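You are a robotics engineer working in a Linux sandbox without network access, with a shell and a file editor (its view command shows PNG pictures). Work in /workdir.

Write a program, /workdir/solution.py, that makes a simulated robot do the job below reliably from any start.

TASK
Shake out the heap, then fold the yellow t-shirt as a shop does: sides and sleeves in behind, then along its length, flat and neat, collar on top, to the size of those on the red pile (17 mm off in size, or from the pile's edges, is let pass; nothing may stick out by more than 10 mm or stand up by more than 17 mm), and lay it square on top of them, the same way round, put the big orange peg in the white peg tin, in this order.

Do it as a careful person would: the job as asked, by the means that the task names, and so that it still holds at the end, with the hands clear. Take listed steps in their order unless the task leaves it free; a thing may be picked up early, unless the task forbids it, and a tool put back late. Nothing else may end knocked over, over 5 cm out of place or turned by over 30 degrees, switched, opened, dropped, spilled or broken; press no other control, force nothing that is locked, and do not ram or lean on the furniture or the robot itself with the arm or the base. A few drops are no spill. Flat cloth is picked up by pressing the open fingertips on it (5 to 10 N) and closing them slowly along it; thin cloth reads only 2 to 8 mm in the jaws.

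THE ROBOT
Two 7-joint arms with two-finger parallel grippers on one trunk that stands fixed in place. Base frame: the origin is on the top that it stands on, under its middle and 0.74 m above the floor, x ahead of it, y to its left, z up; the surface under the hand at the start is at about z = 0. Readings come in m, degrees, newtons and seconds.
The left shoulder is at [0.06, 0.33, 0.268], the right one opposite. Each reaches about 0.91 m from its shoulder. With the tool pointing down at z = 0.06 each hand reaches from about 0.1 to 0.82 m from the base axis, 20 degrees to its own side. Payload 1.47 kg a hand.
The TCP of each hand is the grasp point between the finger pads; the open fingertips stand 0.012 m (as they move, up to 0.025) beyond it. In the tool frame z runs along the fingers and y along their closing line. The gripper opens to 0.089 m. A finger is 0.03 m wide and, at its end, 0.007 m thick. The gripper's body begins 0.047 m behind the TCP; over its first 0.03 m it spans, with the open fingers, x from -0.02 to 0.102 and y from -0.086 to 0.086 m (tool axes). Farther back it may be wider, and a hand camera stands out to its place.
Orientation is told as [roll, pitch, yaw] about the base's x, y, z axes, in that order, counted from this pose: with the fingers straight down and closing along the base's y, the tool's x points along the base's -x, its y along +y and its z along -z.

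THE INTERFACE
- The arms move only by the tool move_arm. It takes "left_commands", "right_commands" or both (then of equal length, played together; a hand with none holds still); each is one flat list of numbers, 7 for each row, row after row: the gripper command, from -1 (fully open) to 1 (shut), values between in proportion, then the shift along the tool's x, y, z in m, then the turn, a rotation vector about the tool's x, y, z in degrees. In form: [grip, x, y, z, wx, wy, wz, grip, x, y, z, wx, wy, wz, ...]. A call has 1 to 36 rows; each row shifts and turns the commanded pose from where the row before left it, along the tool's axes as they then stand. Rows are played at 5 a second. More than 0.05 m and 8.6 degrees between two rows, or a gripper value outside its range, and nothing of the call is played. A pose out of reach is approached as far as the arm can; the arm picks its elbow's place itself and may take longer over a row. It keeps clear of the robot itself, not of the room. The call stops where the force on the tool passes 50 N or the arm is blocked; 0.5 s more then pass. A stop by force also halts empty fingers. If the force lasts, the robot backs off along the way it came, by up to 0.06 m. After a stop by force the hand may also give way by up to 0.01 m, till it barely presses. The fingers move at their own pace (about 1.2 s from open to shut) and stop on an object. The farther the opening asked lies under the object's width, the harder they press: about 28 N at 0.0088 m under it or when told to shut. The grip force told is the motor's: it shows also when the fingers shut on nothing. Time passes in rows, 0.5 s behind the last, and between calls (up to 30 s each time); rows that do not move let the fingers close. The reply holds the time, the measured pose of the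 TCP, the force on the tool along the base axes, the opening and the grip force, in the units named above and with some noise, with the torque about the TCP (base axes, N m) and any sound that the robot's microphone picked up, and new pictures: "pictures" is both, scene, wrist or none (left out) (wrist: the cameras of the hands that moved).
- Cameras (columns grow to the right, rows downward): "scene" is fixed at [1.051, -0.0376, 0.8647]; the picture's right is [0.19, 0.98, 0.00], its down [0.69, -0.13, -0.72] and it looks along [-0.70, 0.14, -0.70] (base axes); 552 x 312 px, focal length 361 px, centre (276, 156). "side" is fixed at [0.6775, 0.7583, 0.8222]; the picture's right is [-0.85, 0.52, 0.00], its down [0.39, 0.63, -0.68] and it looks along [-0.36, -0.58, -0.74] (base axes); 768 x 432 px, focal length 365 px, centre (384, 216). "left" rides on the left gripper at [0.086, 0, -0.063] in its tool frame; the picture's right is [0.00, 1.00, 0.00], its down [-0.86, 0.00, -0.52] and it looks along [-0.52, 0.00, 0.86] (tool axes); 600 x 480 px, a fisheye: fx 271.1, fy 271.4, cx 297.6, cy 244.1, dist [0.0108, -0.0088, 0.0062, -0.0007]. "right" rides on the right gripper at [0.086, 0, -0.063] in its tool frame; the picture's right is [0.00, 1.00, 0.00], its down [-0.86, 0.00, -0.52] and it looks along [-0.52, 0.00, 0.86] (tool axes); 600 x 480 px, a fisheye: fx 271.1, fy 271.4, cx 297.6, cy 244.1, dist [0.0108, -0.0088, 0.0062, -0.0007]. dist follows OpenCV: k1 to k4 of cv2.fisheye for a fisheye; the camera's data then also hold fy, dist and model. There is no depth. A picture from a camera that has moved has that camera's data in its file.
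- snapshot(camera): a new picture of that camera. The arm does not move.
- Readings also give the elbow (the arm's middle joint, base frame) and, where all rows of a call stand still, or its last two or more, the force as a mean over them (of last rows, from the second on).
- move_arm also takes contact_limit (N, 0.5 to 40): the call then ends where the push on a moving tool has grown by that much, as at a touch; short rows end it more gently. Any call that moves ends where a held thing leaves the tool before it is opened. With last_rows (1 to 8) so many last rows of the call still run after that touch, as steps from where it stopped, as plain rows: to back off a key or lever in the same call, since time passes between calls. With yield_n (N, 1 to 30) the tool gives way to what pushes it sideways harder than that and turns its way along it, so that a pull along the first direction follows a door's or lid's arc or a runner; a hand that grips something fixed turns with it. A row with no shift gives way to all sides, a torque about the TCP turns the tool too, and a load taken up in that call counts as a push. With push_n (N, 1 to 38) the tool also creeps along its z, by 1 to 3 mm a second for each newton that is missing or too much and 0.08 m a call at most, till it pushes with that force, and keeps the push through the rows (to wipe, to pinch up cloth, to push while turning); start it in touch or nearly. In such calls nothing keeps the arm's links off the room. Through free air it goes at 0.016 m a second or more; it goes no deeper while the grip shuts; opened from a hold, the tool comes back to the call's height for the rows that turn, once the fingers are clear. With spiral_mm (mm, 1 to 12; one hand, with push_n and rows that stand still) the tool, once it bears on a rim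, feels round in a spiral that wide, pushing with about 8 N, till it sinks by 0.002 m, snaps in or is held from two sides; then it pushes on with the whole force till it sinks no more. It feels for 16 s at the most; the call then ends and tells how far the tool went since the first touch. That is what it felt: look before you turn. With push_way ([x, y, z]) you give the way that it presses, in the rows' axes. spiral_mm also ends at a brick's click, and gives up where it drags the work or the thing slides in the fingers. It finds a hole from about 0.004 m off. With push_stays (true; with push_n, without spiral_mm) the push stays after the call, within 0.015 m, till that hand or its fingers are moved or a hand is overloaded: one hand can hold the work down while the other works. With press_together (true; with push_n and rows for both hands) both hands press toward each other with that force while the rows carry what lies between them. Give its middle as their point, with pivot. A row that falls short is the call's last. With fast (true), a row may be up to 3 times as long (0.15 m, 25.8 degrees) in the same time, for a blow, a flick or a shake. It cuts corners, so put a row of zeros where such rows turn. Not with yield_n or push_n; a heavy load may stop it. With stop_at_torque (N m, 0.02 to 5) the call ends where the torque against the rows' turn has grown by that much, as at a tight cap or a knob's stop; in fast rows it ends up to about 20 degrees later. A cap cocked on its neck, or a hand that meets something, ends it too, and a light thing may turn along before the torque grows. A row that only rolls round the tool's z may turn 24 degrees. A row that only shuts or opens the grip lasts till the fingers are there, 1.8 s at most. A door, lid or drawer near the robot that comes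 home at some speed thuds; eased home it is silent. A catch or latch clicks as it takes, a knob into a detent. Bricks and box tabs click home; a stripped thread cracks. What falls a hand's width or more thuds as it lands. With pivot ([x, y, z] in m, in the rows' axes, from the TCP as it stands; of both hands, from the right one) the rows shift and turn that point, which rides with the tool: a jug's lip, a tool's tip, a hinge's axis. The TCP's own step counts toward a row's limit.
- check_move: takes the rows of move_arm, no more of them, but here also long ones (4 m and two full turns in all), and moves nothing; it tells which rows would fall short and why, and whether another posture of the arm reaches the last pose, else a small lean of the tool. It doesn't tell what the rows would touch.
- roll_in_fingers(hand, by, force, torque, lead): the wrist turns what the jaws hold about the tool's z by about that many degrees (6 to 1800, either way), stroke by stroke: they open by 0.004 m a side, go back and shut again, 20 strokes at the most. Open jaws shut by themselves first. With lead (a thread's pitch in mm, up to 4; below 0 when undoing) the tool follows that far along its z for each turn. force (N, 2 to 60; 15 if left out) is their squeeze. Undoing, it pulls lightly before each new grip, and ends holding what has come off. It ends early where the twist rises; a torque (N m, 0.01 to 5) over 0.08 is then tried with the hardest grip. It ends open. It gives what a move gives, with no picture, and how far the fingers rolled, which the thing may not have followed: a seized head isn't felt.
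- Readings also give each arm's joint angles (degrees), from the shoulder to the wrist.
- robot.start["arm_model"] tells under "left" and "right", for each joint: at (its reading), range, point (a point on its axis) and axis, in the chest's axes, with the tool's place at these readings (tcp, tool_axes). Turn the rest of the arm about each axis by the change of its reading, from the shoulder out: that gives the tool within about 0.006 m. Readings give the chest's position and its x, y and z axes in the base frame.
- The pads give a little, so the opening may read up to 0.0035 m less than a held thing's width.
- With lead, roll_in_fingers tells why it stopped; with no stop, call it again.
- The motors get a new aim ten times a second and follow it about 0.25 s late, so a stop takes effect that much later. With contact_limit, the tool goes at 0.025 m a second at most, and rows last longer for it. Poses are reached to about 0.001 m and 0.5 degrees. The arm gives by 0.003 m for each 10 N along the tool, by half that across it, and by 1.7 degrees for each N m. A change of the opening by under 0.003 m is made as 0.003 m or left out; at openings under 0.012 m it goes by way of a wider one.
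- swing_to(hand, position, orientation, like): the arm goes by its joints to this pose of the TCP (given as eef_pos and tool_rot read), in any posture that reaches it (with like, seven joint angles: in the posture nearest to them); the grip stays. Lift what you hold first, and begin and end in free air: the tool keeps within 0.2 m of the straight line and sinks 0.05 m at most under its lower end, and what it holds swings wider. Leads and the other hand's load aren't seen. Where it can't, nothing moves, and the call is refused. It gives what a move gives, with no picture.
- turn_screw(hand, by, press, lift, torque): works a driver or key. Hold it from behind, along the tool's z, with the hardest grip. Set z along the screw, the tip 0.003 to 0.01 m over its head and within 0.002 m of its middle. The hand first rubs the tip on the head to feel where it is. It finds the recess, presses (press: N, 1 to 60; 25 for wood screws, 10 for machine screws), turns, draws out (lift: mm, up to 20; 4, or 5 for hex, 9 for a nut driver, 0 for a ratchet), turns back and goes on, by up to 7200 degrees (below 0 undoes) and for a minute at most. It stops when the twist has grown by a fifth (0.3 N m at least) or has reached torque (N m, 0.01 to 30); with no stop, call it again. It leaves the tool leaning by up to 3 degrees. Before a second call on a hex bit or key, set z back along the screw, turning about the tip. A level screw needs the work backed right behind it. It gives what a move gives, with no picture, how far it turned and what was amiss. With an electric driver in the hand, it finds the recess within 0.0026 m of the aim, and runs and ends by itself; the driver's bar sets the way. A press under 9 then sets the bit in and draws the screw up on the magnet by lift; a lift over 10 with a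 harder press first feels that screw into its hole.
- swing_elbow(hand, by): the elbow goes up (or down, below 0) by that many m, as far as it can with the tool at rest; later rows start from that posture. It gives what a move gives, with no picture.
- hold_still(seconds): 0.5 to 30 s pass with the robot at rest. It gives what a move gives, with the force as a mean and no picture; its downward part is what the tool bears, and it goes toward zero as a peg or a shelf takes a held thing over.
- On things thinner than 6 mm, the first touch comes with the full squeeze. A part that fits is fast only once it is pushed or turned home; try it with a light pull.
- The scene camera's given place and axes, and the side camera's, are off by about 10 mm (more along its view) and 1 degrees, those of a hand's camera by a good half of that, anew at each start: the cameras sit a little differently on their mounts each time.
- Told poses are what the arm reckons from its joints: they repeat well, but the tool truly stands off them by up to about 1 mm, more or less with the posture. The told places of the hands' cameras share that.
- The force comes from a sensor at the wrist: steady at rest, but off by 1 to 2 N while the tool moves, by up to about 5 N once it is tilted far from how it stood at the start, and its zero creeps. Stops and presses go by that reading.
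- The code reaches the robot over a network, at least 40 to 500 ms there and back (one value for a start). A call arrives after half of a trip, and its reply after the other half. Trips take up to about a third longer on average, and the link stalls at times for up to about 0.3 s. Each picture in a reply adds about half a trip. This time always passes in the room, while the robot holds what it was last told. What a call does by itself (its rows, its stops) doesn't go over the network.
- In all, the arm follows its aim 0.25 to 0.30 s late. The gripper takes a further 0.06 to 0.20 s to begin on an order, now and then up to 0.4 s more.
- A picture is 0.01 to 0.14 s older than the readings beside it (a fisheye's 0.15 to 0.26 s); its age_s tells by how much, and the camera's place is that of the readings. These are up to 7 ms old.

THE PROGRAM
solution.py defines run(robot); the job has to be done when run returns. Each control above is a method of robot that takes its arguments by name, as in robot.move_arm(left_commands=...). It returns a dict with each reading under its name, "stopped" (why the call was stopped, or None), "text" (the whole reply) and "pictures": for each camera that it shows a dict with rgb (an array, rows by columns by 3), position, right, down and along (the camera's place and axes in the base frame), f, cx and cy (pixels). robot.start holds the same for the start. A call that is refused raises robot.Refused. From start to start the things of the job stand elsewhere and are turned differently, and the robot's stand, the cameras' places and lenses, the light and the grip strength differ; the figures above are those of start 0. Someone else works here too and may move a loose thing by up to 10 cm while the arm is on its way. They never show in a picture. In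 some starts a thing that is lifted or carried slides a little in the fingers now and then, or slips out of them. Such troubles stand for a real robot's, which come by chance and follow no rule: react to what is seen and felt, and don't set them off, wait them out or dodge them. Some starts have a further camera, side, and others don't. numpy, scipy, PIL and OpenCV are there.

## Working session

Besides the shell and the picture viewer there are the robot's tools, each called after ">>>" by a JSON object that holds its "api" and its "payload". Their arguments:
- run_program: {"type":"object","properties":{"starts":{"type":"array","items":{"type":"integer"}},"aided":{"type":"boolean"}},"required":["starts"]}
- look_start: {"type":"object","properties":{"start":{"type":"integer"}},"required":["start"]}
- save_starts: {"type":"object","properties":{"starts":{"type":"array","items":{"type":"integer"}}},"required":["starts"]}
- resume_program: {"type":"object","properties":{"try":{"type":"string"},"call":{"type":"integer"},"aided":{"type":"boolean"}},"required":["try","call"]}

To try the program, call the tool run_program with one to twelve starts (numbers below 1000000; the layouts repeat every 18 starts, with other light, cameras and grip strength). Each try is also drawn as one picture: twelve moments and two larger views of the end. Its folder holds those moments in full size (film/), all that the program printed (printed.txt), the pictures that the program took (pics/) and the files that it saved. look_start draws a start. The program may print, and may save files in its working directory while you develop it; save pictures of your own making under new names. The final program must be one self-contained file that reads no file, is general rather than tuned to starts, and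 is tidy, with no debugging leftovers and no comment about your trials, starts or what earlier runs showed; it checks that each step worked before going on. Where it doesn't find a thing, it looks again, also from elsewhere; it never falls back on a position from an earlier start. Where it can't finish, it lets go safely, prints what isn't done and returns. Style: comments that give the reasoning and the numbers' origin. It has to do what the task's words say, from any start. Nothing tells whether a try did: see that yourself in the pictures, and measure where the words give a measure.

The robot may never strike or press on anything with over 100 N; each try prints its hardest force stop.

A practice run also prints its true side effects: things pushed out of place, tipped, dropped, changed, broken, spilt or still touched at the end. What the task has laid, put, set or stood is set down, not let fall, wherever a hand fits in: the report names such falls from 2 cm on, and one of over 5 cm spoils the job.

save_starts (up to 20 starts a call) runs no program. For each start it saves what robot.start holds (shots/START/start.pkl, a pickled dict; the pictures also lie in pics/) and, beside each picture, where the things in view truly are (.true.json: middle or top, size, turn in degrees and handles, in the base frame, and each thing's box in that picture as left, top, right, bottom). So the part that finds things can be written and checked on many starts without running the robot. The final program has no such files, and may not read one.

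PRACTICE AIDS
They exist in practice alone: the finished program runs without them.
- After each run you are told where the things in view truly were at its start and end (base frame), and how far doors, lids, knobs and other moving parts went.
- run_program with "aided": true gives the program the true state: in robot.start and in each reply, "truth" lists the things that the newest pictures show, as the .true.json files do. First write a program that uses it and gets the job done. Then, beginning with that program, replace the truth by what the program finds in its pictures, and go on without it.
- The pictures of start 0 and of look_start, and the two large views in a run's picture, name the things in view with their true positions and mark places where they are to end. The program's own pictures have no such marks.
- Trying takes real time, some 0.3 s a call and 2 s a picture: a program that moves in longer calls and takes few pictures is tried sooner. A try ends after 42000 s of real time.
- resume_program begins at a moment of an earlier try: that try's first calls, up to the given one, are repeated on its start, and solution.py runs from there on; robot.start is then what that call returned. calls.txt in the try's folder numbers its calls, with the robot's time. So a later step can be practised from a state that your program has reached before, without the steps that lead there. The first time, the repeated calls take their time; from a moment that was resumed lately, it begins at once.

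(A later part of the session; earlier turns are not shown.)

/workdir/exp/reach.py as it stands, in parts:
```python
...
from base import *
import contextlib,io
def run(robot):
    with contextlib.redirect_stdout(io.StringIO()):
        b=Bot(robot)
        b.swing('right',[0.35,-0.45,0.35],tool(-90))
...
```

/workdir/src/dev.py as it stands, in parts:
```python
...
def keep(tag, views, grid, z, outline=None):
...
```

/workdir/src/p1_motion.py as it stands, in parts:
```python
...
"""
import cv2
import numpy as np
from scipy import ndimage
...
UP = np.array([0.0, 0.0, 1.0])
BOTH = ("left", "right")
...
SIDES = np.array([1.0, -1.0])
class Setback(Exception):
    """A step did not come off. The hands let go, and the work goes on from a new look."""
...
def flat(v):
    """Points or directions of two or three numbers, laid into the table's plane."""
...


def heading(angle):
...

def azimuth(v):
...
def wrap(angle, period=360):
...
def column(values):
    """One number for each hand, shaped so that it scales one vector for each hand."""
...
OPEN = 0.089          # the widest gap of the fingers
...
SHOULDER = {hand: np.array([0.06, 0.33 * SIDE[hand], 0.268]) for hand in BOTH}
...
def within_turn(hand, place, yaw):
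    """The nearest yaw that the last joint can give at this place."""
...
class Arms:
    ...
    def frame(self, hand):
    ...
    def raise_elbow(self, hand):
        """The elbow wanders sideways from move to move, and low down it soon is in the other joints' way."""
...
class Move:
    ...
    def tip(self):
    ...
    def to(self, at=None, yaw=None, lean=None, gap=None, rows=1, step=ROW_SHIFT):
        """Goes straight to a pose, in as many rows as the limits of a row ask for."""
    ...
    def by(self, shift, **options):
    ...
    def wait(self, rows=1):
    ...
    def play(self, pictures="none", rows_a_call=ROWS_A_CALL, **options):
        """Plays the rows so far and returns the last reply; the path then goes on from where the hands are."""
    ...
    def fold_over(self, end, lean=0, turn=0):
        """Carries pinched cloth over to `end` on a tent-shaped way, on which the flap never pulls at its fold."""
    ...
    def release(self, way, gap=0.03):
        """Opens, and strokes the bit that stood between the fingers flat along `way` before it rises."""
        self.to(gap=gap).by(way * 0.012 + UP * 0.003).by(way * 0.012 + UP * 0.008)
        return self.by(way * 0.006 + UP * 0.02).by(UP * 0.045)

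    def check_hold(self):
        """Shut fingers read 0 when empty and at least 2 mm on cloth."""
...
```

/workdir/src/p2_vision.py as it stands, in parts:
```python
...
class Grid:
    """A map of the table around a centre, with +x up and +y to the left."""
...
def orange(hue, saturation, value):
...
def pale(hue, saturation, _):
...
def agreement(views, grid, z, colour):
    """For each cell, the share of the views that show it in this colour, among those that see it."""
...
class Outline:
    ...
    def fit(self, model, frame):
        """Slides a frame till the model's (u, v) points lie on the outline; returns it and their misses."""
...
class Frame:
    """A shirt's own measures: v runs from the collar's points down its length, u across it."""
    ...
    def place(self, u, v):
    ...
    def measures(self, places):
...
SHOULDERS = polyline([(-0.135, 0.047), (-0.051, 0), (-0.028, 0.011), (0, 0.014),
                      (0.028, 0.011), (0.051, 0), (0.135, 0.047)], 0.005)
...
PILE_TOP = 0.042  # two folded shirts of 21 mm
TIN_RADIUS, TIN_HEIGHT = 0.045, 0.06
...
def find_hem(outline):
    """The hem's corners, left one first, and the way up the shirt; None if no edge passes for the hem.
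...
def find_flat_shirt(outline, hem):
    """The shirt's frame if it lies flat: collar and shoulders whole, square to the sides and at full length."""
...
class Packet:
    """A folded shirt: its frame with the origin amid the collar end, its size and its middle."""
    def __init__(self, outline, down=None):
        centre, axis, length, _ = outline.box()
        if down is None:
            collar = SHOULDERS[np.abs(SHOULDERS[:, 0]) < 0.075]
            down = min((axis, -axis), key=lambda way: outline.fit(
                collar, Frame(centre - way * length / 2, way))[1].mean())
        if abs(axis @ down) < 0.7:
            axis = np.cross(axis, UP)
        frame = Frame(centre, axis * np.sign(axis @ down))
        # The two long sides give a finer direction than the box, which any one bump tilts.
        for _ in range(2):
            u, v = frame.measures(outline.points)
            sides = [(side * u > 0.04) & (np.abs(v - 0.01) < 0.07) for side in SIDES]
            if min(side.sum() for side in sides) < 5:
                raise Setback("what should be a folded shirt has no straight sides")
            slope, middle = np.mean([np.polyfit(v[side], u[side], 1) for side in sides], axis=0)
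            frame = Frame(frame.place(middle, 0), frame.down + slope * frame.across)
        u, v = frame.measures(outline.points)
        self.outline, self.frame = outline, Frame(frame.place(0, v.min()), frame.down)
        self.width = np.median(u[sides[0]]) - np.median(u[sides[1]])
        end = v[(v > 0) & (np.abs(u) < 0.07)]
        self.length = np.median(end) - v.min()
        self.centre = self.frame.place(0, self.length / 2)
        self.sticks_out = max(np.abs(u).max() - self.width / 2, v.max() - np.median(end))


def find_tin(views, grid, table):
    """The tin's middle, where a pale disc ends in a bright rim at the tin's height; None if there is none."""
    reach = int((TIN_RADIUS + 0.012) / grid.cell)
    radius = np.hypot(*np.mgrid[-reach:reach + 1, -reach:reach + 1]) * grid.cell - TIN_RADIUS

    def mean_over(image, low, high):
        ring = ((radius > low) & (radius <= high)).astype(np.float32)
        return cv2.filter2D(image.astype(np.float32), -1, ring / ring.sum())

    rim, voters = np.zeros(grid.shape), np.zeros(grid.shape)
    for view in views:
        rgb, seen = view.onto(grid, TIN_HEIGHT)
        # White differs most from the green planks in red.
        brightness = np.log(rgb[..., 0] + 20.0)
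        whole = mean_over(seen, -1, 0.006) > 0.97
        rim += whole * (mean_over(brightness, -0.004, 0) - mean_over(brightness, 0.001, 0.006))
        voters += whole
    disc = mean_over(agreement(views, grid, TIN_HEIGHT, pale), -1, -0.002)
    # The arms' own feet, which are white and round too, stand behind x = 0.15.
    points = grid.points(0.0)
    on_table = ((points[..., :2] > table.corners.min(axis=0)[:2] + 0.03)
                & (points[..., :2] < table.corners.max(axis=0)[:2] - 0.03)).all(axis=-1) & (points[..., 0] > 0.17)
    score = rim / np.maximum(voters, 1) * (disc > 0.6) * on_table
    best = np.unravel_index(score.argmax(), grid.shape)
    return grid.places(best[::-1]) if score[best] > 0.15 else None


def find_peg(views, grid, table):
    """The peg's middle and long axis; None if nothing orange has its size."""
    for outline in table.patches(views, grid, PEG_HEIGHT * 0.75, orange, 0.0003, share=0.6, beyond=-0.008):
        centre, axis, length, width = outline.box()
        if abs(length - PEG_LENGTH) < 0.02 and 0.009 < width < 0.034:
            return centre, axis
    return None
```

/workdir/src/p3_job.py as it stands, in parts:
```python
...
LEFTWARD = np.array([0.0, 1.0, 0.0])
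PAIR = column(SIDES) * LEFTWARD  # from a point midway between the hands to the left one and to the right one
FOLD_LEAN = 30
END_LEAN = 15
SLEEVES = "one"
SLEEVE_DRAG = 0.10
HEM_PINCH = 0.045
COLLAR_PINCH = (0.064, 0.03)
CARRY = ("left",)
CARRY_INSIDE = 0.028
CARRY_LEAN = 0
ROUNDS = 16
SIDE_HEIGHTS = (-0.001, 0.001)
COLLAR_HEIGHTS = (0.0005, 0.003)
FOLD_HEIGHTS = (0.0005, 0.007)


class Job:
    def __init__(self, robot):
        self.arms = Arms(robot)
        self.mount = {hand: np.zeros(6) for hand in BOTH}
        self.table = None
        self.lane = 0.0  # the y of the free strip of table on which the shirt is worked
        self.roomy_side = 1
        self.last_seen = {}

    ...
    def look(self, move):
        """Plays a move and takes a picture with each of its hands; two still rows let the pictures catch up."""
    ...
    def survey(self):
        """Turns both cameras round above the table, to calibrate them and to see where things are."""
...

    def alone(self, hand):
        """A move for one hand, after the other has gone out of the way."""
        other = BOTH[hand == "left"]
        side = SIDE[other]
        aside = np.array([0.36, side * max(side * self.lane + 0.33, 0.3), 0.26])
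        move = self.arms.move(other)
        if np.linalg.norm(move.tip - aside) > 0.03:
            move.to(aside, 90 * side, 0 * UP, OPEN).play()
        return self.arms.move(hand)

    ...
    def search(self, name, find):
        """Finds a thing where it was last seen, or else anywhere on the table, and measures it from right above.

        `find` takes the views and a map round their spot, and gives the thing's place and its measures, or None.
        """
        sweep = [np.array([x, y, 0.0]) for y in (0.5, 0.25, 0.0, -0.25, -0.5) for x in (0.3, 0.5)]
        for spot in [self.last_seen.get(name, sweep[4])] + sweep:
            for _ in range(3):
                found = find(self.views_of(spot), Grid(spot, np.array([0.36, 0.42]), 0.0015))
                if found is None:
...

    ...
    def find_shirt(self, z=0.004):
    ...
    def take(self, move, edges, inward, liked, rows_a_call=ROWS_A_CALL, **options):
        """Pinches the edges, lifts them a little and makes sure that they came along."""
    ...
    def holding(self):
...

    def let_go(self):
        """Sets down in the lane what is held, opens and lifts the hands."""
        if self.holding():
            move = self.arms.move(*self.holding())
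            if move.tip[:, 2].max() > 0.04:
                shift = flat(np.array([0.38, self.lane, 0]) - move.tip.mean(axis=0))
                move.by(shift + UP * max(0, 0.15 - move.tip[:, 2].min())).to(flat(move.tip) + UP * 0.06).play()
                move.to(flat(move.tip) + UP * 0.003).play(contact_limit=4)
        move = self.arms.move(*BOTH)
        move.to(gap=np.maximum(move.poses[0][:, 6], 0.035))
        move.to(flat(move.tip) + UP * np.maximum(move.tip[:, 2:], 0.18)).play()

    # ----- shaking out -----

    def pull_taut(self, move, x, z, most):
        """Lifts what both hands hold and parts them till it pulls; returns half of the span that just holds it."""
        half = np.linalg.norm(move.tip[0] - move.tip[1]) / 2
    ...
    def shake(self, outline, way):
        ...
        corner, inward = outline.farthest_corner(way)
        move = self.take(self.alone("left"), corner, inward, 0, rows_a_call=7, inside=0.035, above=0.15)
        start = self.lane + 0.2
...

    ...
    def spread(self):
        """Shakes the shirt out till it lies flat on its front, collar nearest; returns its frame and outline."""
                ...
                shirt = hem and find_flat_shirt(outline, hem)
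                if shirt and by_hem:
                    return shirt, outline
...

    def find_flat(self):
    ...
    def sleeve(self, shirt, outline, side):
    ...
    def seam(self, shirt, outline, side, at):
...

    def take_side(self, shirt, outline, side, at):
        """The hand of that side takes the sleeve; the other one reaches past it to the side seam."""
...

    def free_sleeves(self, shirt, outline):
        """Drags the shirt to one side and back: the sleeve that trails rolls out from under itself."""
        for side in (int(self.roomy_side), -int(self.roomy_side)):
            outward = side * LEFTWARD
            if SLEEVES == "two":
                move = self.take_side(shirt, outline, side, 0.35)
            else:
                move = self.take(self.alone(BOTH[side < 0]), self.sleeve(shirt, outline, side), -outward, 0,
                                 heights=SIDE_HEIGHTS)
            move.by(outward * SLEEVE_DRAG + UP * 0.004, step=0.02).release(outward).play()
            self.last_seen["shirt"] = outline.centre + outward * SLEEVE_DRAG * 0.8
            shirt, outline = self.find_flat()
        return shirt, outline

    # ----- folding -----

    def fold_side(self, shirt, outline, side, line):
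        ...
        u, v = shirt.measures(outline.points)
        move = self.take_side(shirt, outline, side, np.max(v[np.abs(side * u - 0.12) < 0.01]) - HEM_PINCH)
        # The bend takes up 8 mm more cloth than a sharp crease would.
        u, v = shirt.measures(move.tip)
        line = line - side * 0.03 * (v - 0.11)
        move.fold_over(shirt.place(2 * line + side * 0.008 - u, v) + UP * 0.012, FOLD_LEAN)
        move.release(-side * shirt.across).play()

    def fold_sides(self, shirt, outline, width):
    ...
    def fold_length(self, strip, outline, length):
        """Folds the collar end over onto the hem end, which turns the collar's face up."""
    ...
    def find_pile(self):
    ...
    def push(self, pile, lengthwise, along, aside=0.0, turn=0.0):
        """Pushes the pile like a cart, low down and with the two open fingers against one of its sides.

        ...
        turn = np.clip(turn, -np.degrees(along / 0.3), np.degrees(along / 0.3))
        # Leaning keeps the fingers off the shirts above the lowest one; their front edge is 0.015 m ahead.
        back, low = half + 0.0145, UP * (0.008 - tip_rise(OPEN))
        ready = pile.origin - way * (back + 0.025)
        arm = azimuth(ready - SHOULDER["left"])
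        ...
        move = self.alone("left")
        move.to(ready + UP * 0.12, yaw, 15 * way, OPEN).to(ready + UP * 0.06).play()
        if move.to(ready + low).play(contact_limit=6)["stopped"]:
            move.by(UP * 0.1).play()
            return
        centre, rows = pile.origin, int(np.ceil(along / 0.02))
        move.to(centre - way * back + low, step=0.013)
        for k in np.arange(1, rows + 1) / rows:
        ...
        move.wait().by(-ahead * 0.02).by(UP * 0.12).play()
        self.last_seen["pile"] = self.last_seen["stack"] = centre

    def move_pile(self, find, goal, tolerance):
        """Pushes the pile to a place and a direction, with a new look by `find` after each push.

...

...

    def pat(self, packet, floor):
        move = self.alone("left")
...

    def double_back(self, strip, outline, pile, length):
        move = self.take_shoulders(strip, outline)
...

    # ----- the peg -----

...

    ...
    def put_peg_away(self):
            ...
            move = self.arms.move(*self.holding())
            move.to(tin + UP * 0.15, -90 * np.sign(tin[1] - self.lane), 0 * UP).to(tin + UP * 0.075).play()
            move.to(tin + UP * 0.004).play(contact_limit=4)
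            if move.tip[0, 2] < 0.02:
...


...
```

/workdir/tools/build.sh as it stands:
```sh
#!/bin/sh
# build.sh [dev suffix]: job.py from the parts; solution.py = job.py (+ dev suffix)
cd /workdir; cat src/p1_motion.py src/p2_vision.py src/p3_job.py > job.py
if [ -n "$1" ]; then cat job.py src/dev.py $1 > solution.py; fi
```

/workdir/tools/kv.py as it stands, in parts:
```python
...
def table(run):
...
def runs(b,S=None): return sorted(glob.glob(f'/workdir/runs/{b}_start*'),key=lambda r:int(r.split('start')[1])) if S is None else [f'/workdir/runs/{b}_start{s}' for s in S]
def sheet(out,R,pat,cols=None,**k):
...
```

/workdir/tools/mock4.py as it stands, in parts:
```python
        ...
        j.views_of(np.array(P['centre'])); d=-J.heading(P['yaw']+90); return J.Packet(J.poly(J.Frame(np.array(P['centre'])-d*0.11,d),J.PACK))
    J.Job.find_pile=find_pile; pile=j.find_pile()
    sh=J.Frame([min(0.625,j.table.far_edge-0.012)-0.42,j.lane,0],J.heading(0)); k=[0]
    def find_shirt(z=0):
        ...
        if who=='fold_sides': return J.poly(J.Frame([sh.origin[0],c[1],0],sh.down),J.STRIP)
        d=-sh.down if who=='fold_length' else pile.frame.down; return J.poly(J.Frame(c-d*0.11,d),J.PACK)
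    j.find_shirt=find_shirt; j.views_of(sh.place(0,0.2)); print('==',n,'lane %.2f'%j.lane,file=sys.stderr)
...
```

View /workdir/runs/019_start4/film.png

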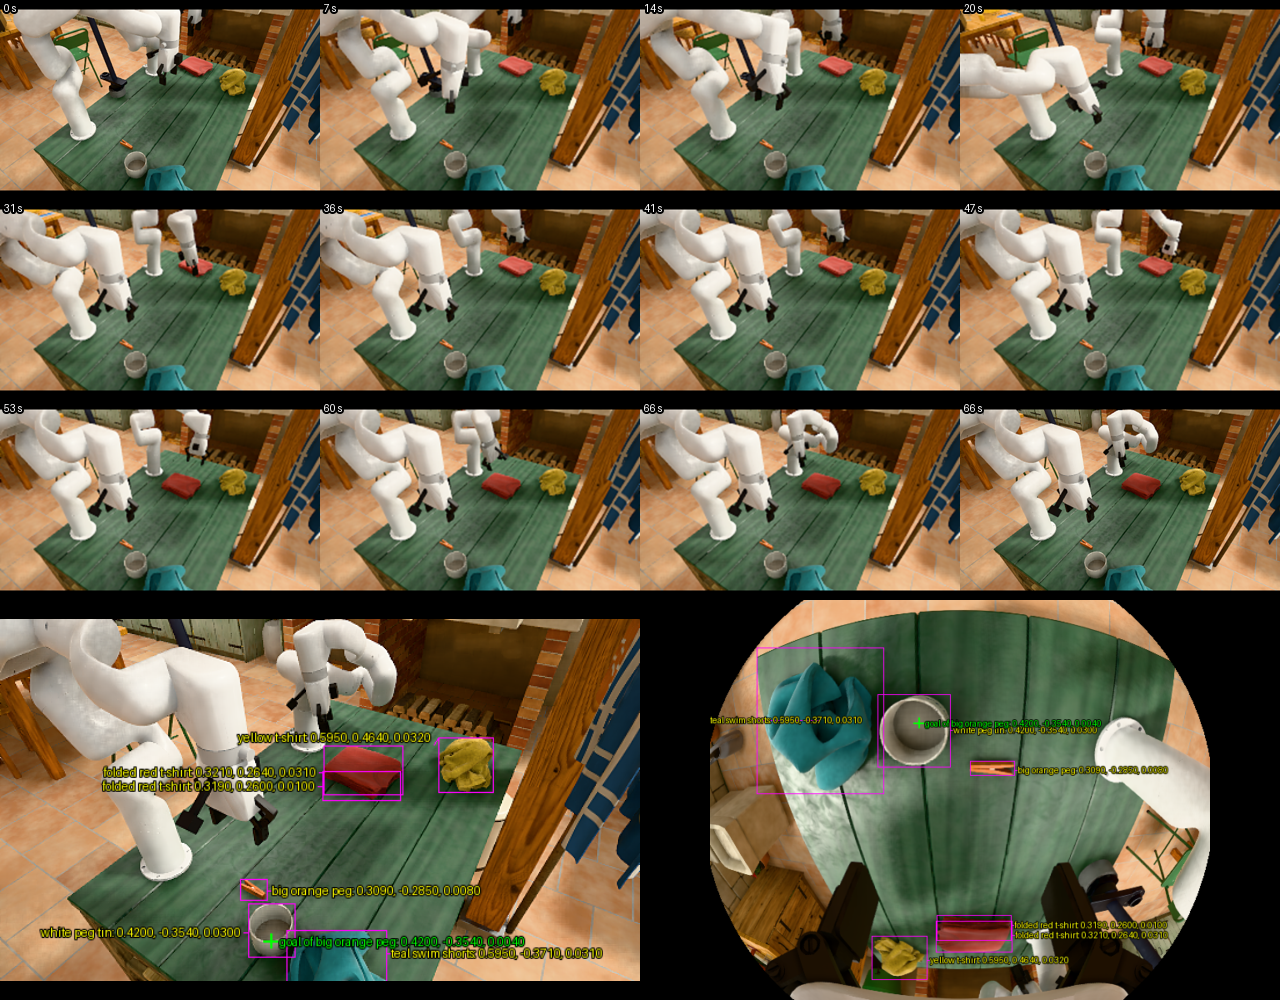

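```bash
cd /workdir; grep -v "Y corners" runs/019_start2/log.txt | sed -n '/^#22/,/^#36/p' | cut -c1-230; grep -h -A2 "swing.*raise_elbow" runs/019_start0/log.txt runs/019_start10/log.txt | cut -c1-200 | head -30
```

```text
#22 move_ search/views_of t=58.2 (+3.6) real 12 
      l [0.334 0.548 0.259] yaw 90 lean [-0. 22.] F [-0.5, 0.1, -0.4] o 0.0888 q [45, -59, -45, 138, -58, 98, 105]
#23 move_ search/views_of t=59.6 (+1.4) real 7 
      l [0.364 0.477 0.22 ] yaw 90 lean [ 0. 30.] F [-0.4, -0.2, -0.4] o 0.0888 q [53, -48, -44, 145, -58, 91, 121]
#24 swing views_of/raise_elbow t=61.0 (+1.4) real 4 
      l [0.364 0.477 0.22 ] yaw 90 lean [ 0. 30.] F [-0.4, -0.2, -0.1] o 0.0888 q [19, -34, -21, 147, -44, 73, 109]
      > left hand out of reach, approached as far as the arm can: row 1
   KEEP 3 ['find_pile'] (array([0.326, 0.566]), np.float64(0.0351))
   PACKET [0.329 0.566] collar az 11.0  0.175 x 0.214 out 0.002
#25 snaps find/truth t=61.0 (+0.0) real 2 
      > taken
#26 move_ move_pile/push t=63.4 (+2.4) real 6 
      l [0.303 0.697 0.059] yaw 101 lean [  3. -15.] F [0.7, 0.0, 0.2] o 0.0888 q [55, -38, -111, 120, -29, 60, 62]
#27 move_ move_pile/push t=66.5 (+3.1) real 9 
      l [ 0.302  0.698 -0.004] yaw 101 lean [  3. -15.] F [0.4, 0.2, -0.1] o 0.0888 q [62, -44, -120, 121, -36, 53, 65]
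#28 move_ move_pile/push t=69.5 (+3.0) real 112 
      l [ 0.347  0.478 -0.005] yaw 94 lean [  1. -14.] F [0.6, 0.6, 0.0] o 0.0888 q [61, -32, -103, 151, -35, 36, 83]
#29 move_ move_pile/push t=72.3 (+2.8) real 45 
      l [0.36  0.379 0.114] yaw 90 lean [  0. -14.] F [0.3, 0.0, -0.2] o 0.0888 q [43, -43, -62, 153, -28, 57, 97]
#30 move_ search/views_of t=74.3 (+2.0) real 7 
      l [0.36  0.23  0.261] yaw 90 lean [-0. 22.] F [-0.2, -0.3, -0.1] o 0.0888 q [53, -23, -16, 129, -23, 88, 132]
#31 move_ search/views_of t=75.7 (+1.4) real 5 
      l [0.39 0.16 0.22] yaw 90 lean [-0. 30.] F [-0.8, 0.2, -0.3] o 0.0888 q [55, -3, -12, 119, -22, 86, 139]
   KEEP 4 ['find_pile'] (array([0.346, 0.26 ]), np.float64(0.0354))
   PACKET [0.349 0.26 ] collar az -0.2  0.175 x 0.214 out 0.002
#32 snaps find/truth t=75.7 (+0.0) real 2 
      > taken
#33 move_ search/views_of t=77.5 (+1.8) real 5 
      l [0.346 0.241 0.259] yaw 90 lean [ 0. 22.] F [-0.4, -0.1, -0.4] o 0.0888 q [53, -27, -16, 132, -24, 89, 134]
#34 move_ search/views_of t=78.9 (+1.4) real 5 
      l [0.376 0.169 0.22 ] yaw 90 lean [-0. 30.] F [-0.6, -0.2, -0.6] o 0.0888 q [55, -6, -12, 122, -22, 86, 140]
   KEEP 5 ['find_pile'] (array([0.346, 0.259]), np.float64(0.0352))
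   PACKET [0.348 0.259] collar az -0.1  0.175 x 0.215 out 0.002
#35 snaps find/truth t=78.9 (+0.0) real 2 
      > taken
#36 move_ move_pile/push t=82.1 (+3.2) real 8 
#11 swing views_of/raise_elbow t=41.4 (+1.6) real 4 
      r [ 0.36  -0.329  0.26 ] yaw -90 lean [ 0. -0.] F [0.3, 0.3, 0.2] o 0.0889 q [7, -36, -6, 139, -4, 76, 94]
      > right hand out of reach, approached as far as the arm can: row 1
--
#15 swing views_of/raise_elbow t=46.7 (+1.4) real 4 
      l [0.271 0.438 0.22 ] yaw 90 lean [ 0. 30.] F [-0.6, 0.4, 0.1] o 0.0889 q [13, -56, -6, 160, -34, 84, 107]
      > left hand out of reach, approached as far as the arm can: row 1
--
#23 swing views_of/raise_elbow t=65.5 (+1.7) real 5 
      l [0.425 0.384 0.219] yaw 90 lean [-0. 30.] F [-0.6, 0.3, 0.0] o 0.0889 q [34, -19, -21, 135, -37, 75, 119]
      > left hand out of reach, approached as far as the arm can: row 1
--
#42 swing views_of/raise_elbow t=112.9 (+1.5) real 3 
      l [0.373 0.418 0.22 ] yaw 90 lean [ 0. 30.] F [-0.3, 0.5, 0.0] o 0.0889 q [-14, -31, 17, 147, -23, 66, 101]
      > left hand out of reach, approached as far as the arm can: row 1
--
#51 swing views_of/raise_elbow t=133.9 (+1.7) real 3 
      l [0.27  0.437 0.22 ] yaw 90 lean [-0. 30.] F [-0.7, 0.4, 0.1] o 0.0889 q [-4, -57, 8, 162, -24, 77, 96]
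      > left hand out of reach, approached as far as the arm can: row 1
--
#66 swing views_of/raise_elbow t=167.9 (+1.3) real 2 
      l [0.273 0.44  0.219] yaw 90 lean [ 0. 30.] F [-0.5, 0.6, 0.2] o 0.0889 q [-8, -57, 10, 162, -22, 74, 93]
      > left hand out of reach, approached as far as the arm can: row 1
--
#74 swing views_of/raise_elbow t=185.9 (+1.6) real 3 
      l [0.274 0.439 0.221] yaw 90 lean [ 0. 30.] F [-0.6, 0.8, 0.1] o 0.0889 q [-10, -57, 11, 162, -21, 74, 93]
      > left hand out of reach, approached as far as the arm can: row 1
--
#11 swing views_of/raise_elbow t=36.5 (+1.5) real 4 
      l [0.27  0.549 0.22 ] yaw 90 lean [-0. 30.] F [-0.2, 0.1, 0.2] o 0.0889 q [-6, -53, -16, 160, -45, 69, 89]
```

```bash
cd /workdir; sh tools/build.sh; cd tools; python3 -c "
from kv import *
sheet('a.png',runs('017',[1,2,3,4,7,9,15,17]),'fold_sides',cols=6,cell=0.0018,half=(0.25,0.2),edge=False)"
```

```text
(no output)
```

View /workdir/view/a.png

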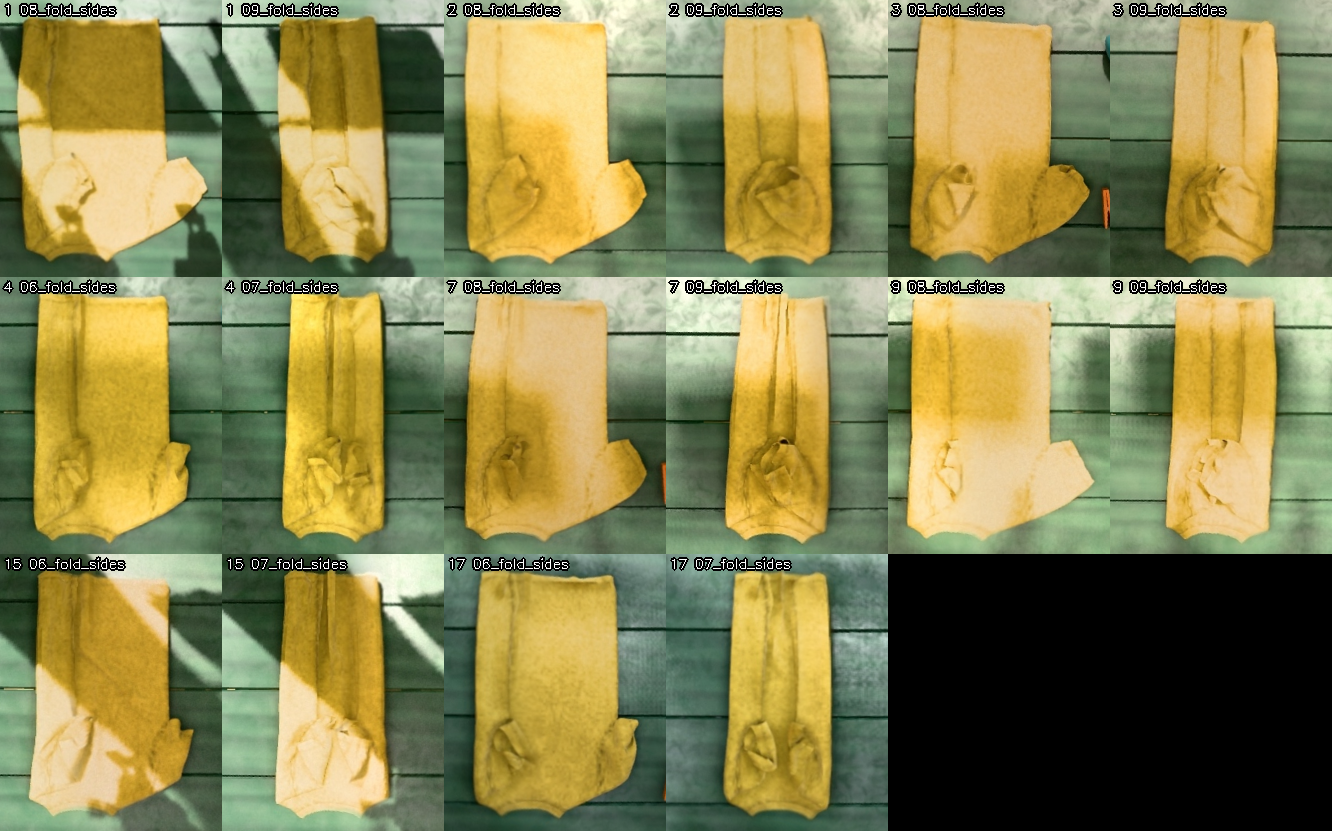

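```bash
cd /workdir; python3 - <<'E'
def sub(p, pairs):
    s=open(p).read()
    for a,b in pairs:
        assert s.count(a)==1,(a,s.count(a)); s=s.replace(a,b)
    open(p,'w').write(s)
def between(p,a,b,new):
    s=open(p).read(); i=s.index(a); k=s.index(b,i); open(p,'w').write(s[:i]+new+s[k:])
sub('src/p1_motion.py',[('''        self.to(gap=gap).by(way * 0.012 + UP * 0.003)''','''        dip = gap / 2 * np.sin(np.radians(np.linalg.norm(self.lean, axis=1)))  # of a leaning hand's lower finger
        self.by(UP * column(dip), gap=gap).by(way * 0.012 + UP * 0.003)''')])
sub('src/p2_vision.py',[("disc = mean_over(agreement(views, grid, TIN_HEIGHT, pale), -1, -0.002)",
 "disc = mean_over(agreement(views, grid, TIN_HEIGHT, lambda *shade: pale(*shade) | orange(*shade)), -1, -0.002)"),
 ("        self.sticks_out =","        self.pose = Frame(self.centre, frame.down)\n        self.sticks_out =")])
p='src/p3_job.py'
between(p,'FOLD_LEAN = 30','class Job','''FOLD_LEAN = 30
END_LEAN = 15
SLEEVE_DRAG = 0.10
SLEEVE_INSIDE = 0.024
SLEEVE_ENDS = (0.012, 0.02)
HEM_PINCH = 0.045
COLLAR_PINCH = (0.064, 0.03)
CARRY_PINCH = (0.064, 0.028)
CARRY_LEAN = 0
ROUNDS = 16
SIDE_HEIGHTS = (-0.001, 0.0015)
COLLAR_HEIGHTS = (0.0005, 0.003)
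FOLD_HEIGHTS = (-0.001, 0.006)


''')
sub(p,[("def alone(self, hand):","def alone(self, hand, room=0.33):"),("side * self.lane + 0.33, 0.3)","side * self.lane + room, 0.3)"),
('self.take(self.alone("left"), corner, inward','self.take(self.alone("left", room=0.52), corner, inward'),
("                if shirt and by_hem:","                if shirt and by_hem and abs(azimuth(shirt.down)) < 20:"),
("        back, low = half + 0.0145,","        back, low = half + 0.005,"),("their front edge is 0.015 m ahead.","their tapered ends are 0.01 m wide."),
("(back + 0.025)","(back + 0.032)"),
('''.to(ready + UP * 0.06).play()
''','''.to(ready + UP * 0.085).play()
        self.arms.raise_elbow("left")
'''),
("move.to(centre - way * back + low, step=0.013)","move.to(centre - way * back + low, step=0.016)"),
('''self.last_seen["pile"] = self.last_seen["stack"] = centre''','''return centre'''),
('''            move.by(UP * 0.1).play()
            return
''','''            move.by(UP * 0.1).play()
            return pile.origin
'''),
('''        move = self.take_side(shirt, outline, side, np.max(v[np.abs(side * u - 0.12) < 0.01]) - HEM_PINCH)
''','''        at = np.max(v[np.abs(side * u - 0.12) < 0.01]) - HEM_PINCH
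        # The hand of that side takes the sleeve; the other one reaches past it to the side seam.
        edges = np.array([self.sleeve(shirt, outline, side), self.seam(shirt, outline, side, at)])[::side]
        ready = edges + UP * 0.14
        ready[int(side > 0), 1] = self.lane - side * 0.08
        move = self.take(self.arms.move(*BOTH).to(ready, 0, 0 * UP), edges, -side * shirt.across, 0,
                         inside=SLEEVE_INSIDE, heights=SIDE_HEIGHTS)
'''),
("        move.fold_over(shirt.place(2 * line + side * 0.008 - u, v) + UP * 0.012, FOLD_LEAN)",
 "        heights = column([SLEEVE_ENDS[side < 0], 0.012][::side])\n        move.fold_over(shirt.place(2 * line + side * 0.008 - u, v) + UP * heights, FOLD_LEAN)"),
])
between(p,'    def take_side(','    # ----- folding','''    def free_sleeves(self, shirt, outline):
        """Drags the shirt to one side and back: the sleeve that trails rolls out from under itself."""
        for side in (int(self.roomy_side), -int(self.roomy_side)):
            # Pulled by a sleeve, the shirt creeps toward its collar; pulling a little the other way offsets that.
            outward = side * LEFTWARD
            move = self.take(self.alone(BOTH[side < 0]), self.sleeve(shirt, outline, side), -outward, 0,
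                             heights=SIDE_HEIGHTS)
            move.by((outward + heading(0) / 4) * SLEEVE_DRAG + UP * 0.004, step=0.02).release(outward).play()
            self.last_seen["shirt"] = outline.centre + outward * SLEEVE_DRAG * 0.8
            shirt, outline = self.find_flat()
        return shirt, outline

''')
between(p,'    def let_go(','    # ----- shaking out','''    def let_go(self):
        """Sets down what is held, opens and lifts the hands; whatever part of that fails, the rest is still done."""
        with contextlib.suppress(Setback):
            if self.holding():
                move = self.arms.move(*self.holding())
                if move.tip[:, 2].max() > 0.07:
                    shift = flat(np.array([0.38, self.lane, 0]) - move.tip.mean(axis=0))
                    move.by(shift + UP * max(0, 0.15 - move.tip[:, 2].min())).to(flat(move.tip) + UP * 0.07).play()
                    move.to(flat(move.tip) + UP * 0.003).play(contact_limit=4)
        for hand in BOTH:
            with contextlib.suppress(Setback):
                move = self.arms.move(hand)
                move.by(UP * 0.003, gap=max(self.arms.gap[hand], 0.035)).wait()
                move.to(flat(move.tip) + UP * max(move.tip[0, 2], 0.18)).play()

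''')
between(p,'    def move_pile(','    def pat(','''    def move_pile(self, name, find, goal, tolerance):
        """Pushes the pile to a place and a direction, with a new look by `find` after each push.

        Lengthwise pushes are made at the outer end of the way, and only where the arm's foot leaves room behind.
        """
        for _ in range(6):
            pile = find()
            turn = wrap(azimuth(goal.down) - azimuth(pile.down))
            u, v = Frame(pile.origin, pile.down + goal.down).measures(goal.origin)
            room = np.linalg.norm(flat(pile.place(0, -0.15 * np.sign(v)) - SHOULDER["left"])) > 0.18
            if abs(v) > tolerance and room and (abs(u) < tolerance or goal.origin[1] < pile.origin[1] - 0.1):
                self.last_seen[name] = self.push(pile, True, v)
            elif abs(u) > tolerance:
                self.last_seen[name] = self.push(pile, False, u, v, turn)
            else:
                break
        if np.linalg.norm(pile.origin - goal.origin) > tolerance + 0.03:
            raise Setback("the pile does not go where it is pushed")

    def stack(self, packet, pile):
        """Hangs the packet by its fold and lays it on the pile, collar first."""
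        edges = packet.frame.place(-CARRY_PINCH[0] * SIDES, np.full(2, packet.length))
        move = self.take(self.arms.move(*BOTH), edges, -packet.frame.down, 90 * SIDES, inside=CARRY_PINCH[1],
                         heights=FOLD_HEIGHTS)
        u, v = packet.frame.measures(move.tip)
        hang, start = v.mean(), flat(move.tip)
        for back, z in ((0.03, 0.06), (0.13, hang - 0.02), (0.14, hang + PILE_TOP + 0.04)):
            move.to(start - packet.frame.down * back + UP * z, lean=0 * UP)
        collar = pile.frame.place(u, 0 * u + (pile.length - packet.length) / 2) + UP * PILE_TOP
        down = pile.frame.down
        yaws = move.yaw + wrap(azimuth(down) - azimuth(packet.frame.down))
        yaws = [within_turn(*one) for one in zip(move.hands, collar + down * hang, yaws)]
        move.to(collar - down * 0.025 + UP * (hang + 0.04), yaws)
        move.wait(2).play()
        move.check_hold().to(collar - down * 0.02 + UP * hang)
        move.to(collar + down * (hang - 0.07) + UP * 0.05, lean=-down * CARRY_LEAN / 2, step=0.03)
        move.to(collar + down * hang + UP * 0.014, lean=-down * CARRY_LEAN, step=0.02)
        move.wait().release(down, 0.035).play()
        self.last_seen["shirt"] = pile.centre
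        return Packet(self.find_shirt(PILE_TOP + 0.012), down)

''')
between(p,'    def double_back(','    # ----- the peg','')
sub(p,[("        for _ in range(3):\n            tin = self.find_tin()","        # The peg has 8 mm to spare at each end; if one meets the rim, it sits off centre in the fingers.\n        for offset in (0, 0.008, -0.008, 0.016, -0.016):\n            tin = self.find_tin()"),
('''            move.to(tin + UP * 0.15, -90 * np.sign(tin[1] - self.lane), 0 * UP).to(tin + UP * 0.075).play()
            move.to(tin + UP * 0.004).play(contact_limit=4)''','''            aim = tin + offset * LEFTWARD
            move.to(aim + UP * 0.15, -90 * np.sign(tin[1] - self.lane), 0 * UP).to(aim + UP * 0.075).play()
            move.to(aim + UP * 0.004).play(contact_limit=4)''')])
sub('src/p1_motion.py',[("import cv2\n","import contextlib\n\nimport cv2\n")])
E
cat > exp/e020.py <<'E'
SCENE = {'stack'}
#     inside  sleeve ends   lean end  collar heights   carry pinch    lean
V = {0: (.024, (.012, .02), 30, 15, (.0005, .003), (.064, .028), 0), 1: (.016, (.012, .02), 30, 15, (.0005, .003), (.064, .02), 0),
     2: (.024, (.016, .026), 30, 30, (.0005, .004), (.064, .04), 0), 3: (.016, (.012, .02), 45, 30, (.0005, .002), (.075, .028), 20),
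     4: (.024, (.012, .02), 45, 15, (.001, .003), (.075, .02), 20), 7: (.016, (.016, .026), 30, 0, (.0005, .003), (.064, .04), 20),
     17: (.024, (.012, .02), 15, 15, (.0005, .003), (.064, .028), 20), 10: (.024, (.012, .02), 30, 15, (.001, .003), (.064, .028), 0),
     13: (.024, (.012, .02), 30, 15, (.0005, .003), (.064, .028), 0), 5: (.016, (.012, .02), 30, 15, (.0005, .004), (.064, .02), 0),
     9: (.024, (.016, .026), 45, 30, (.0005, .002), (.075, .028), 0), 16: (.016, (.012, .02), 15, 15, (.0005, .003), (.064, .035), 0)}
SLEEVE_INSIDE, SLEEVE_ENDS, FOLD_LEAN, END_LEAN, COLLAR_HEIGHTS, CARRY_PINCH, CARRY_LEAN = V[START % 18]; ROUNDS = 9
def say(tag, p): print('%s %.3f x %.3f out %.3f' % (tag, p.width, p.length, p.sticks_out), file=sys.stderr)
def loose_flat(j, sh):
    o = j.find_shirt(); hem = find_hem(o); s = hem and find_flat_shirt(o, hem)
    if not s:
        print('not flat', file=sys.stderr); u, v = sh.measures(o.points); body = (v > 0.25) & (v < 0.36)
        mid = (np.median(u[body & (u > u.mean())]) + np.median(u[body & (u < u.mean())])) / 2
        s = o.fit(SHOULDERS, Frame(sh.place(mid, v.min()), sh.down))[0]
    return s, o
def stereo(j, tag, spot, z):
    move = j.alone('left'); spot = flat(spot) + UP * (0.2 + z)
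    views = j.look(move.to(spot - [0.03, 0.04, 0], 90, 25 * LEFTWARD, OPEN)) + j.look(move.by([0.06, 0, 0]))
    keep('st_' + tag, views, Grid(spot, 0.2, 0.001), z)
def rest(j, sh, o, pile):
    last = [sh]
    def ff():
        s, o = loose_flat(j, last[0]); last[0] = s; return s, o
    j.find_flat = ff; sh, o = j.free_sleeves(sh, o)
    strip, o = j.fold_sides(sh, o, pile.width + 0.01); stereo(j, 'strip', strip.place(0, 0.2), 0.01)
    p = j.fold_length(strip, o, pile.length + 0.01); say('folded', p); stereo(j, 'packet', p.centre, 0.02)
    pile = j.find_pile(); home = pile.pose; far = home.origin[1] > 0.42
    if far:
        j.move_pile('pile', lambda: j.find_pile().pose, Frame([min(0.36, j.table.far_edge - 0.25), max(0.25, j.lane + 0.215)], heading(180)), 0.03); pile = j.find_pile()
    p = j.stack(p, pile); say('stacked', p); print(np.round(pile.frame.measures(p.frame.origin), 3), np.round(wrap(azimuth(p.frame.down) - azimuth(pile.frame.down)), 1), file=sys.stderr)
    stereo(j, 'stack', p.centre, 0.06)
    p = j.pat(p, PILE_TOP); say('patted', p); stereo(j, 'pat', p.centre, 0.06)
    if far:
        u, v = p.frame.measures(pile.centre)
        def find():
            f = Packet(j.find_shirt(PILE_TOP + 0.012), heading(180)).frame; return Frame(f.place(u, v), f.down)
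        j.move_pile('shirt', find, home, 0.008)
def main(robot):
    j = Job(robot); j.survey(); pile = j.find_pile()
    try:
        sh, o = j.spread(); print('FLAT', sh.origin, azimuth(sh.down)); rest(j, sh, o, pile)
    except Setback as e:
        print('SETBACK', e, file=sys.stderr); traceback.print_exc(file=sys.stdout); j.let_go()
    j.put_peg_away(); print('peg ok', file=sys.stderr)
E
sh tools/build.sh exp/e020.py; sed -i "s/^    J.Job.find_pile=find_pile; pile=j.find_pile()/    J.Job.find_pile=find_pile; pile=j.find_pile(); G_['keep']=lambda *a:0; _p=J.Job.push\n    def push(j,pile,l,along,aside=0,turn=0):\n        c=_p(j,pile,l,along,aside,turn); P['centre']=c; P['yaw']+=turn; return c\n    J.Job.push=push/; s/d=-sh.down if who=='fold_length' else pile.frame.down;/d=-sh.down if who=='fold_length' else -J.heading(P['yaw']+90);/" tools/mock4.py; python3 tools/mock4.py exp/e020.py 0 1 2 3 4 7 17 10 13 5 9 16 2>&1 | grep -v "^folded\|^stacked\|^patted\|^\[" | cut -c1-160
```

```text
== 0 lane 0.00
   clock 329 calls 128
== 1 lane 0.01
   clock 287 calls 112
== 2 lane 0.04
   clock 312 calls 120
== 3 lane 0.05
   clock 286 calls 111
== 4 lane 0.00
   clock 303 calls 116
== 7 lane 0.03
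   clock 299 calls 116
== 17 lane 0.13
   clock 284 calls 109
== 10 lane 0.09
   clock 307 calls 117
== 13 lane -0.14
   clock 227 calls 85
== 5 lane 0.00
   clock 229 calls 87
== 9 lane 0.00
   clock 237 calls 89
== 16 lane -0.06
   clock 239 calls 91
```

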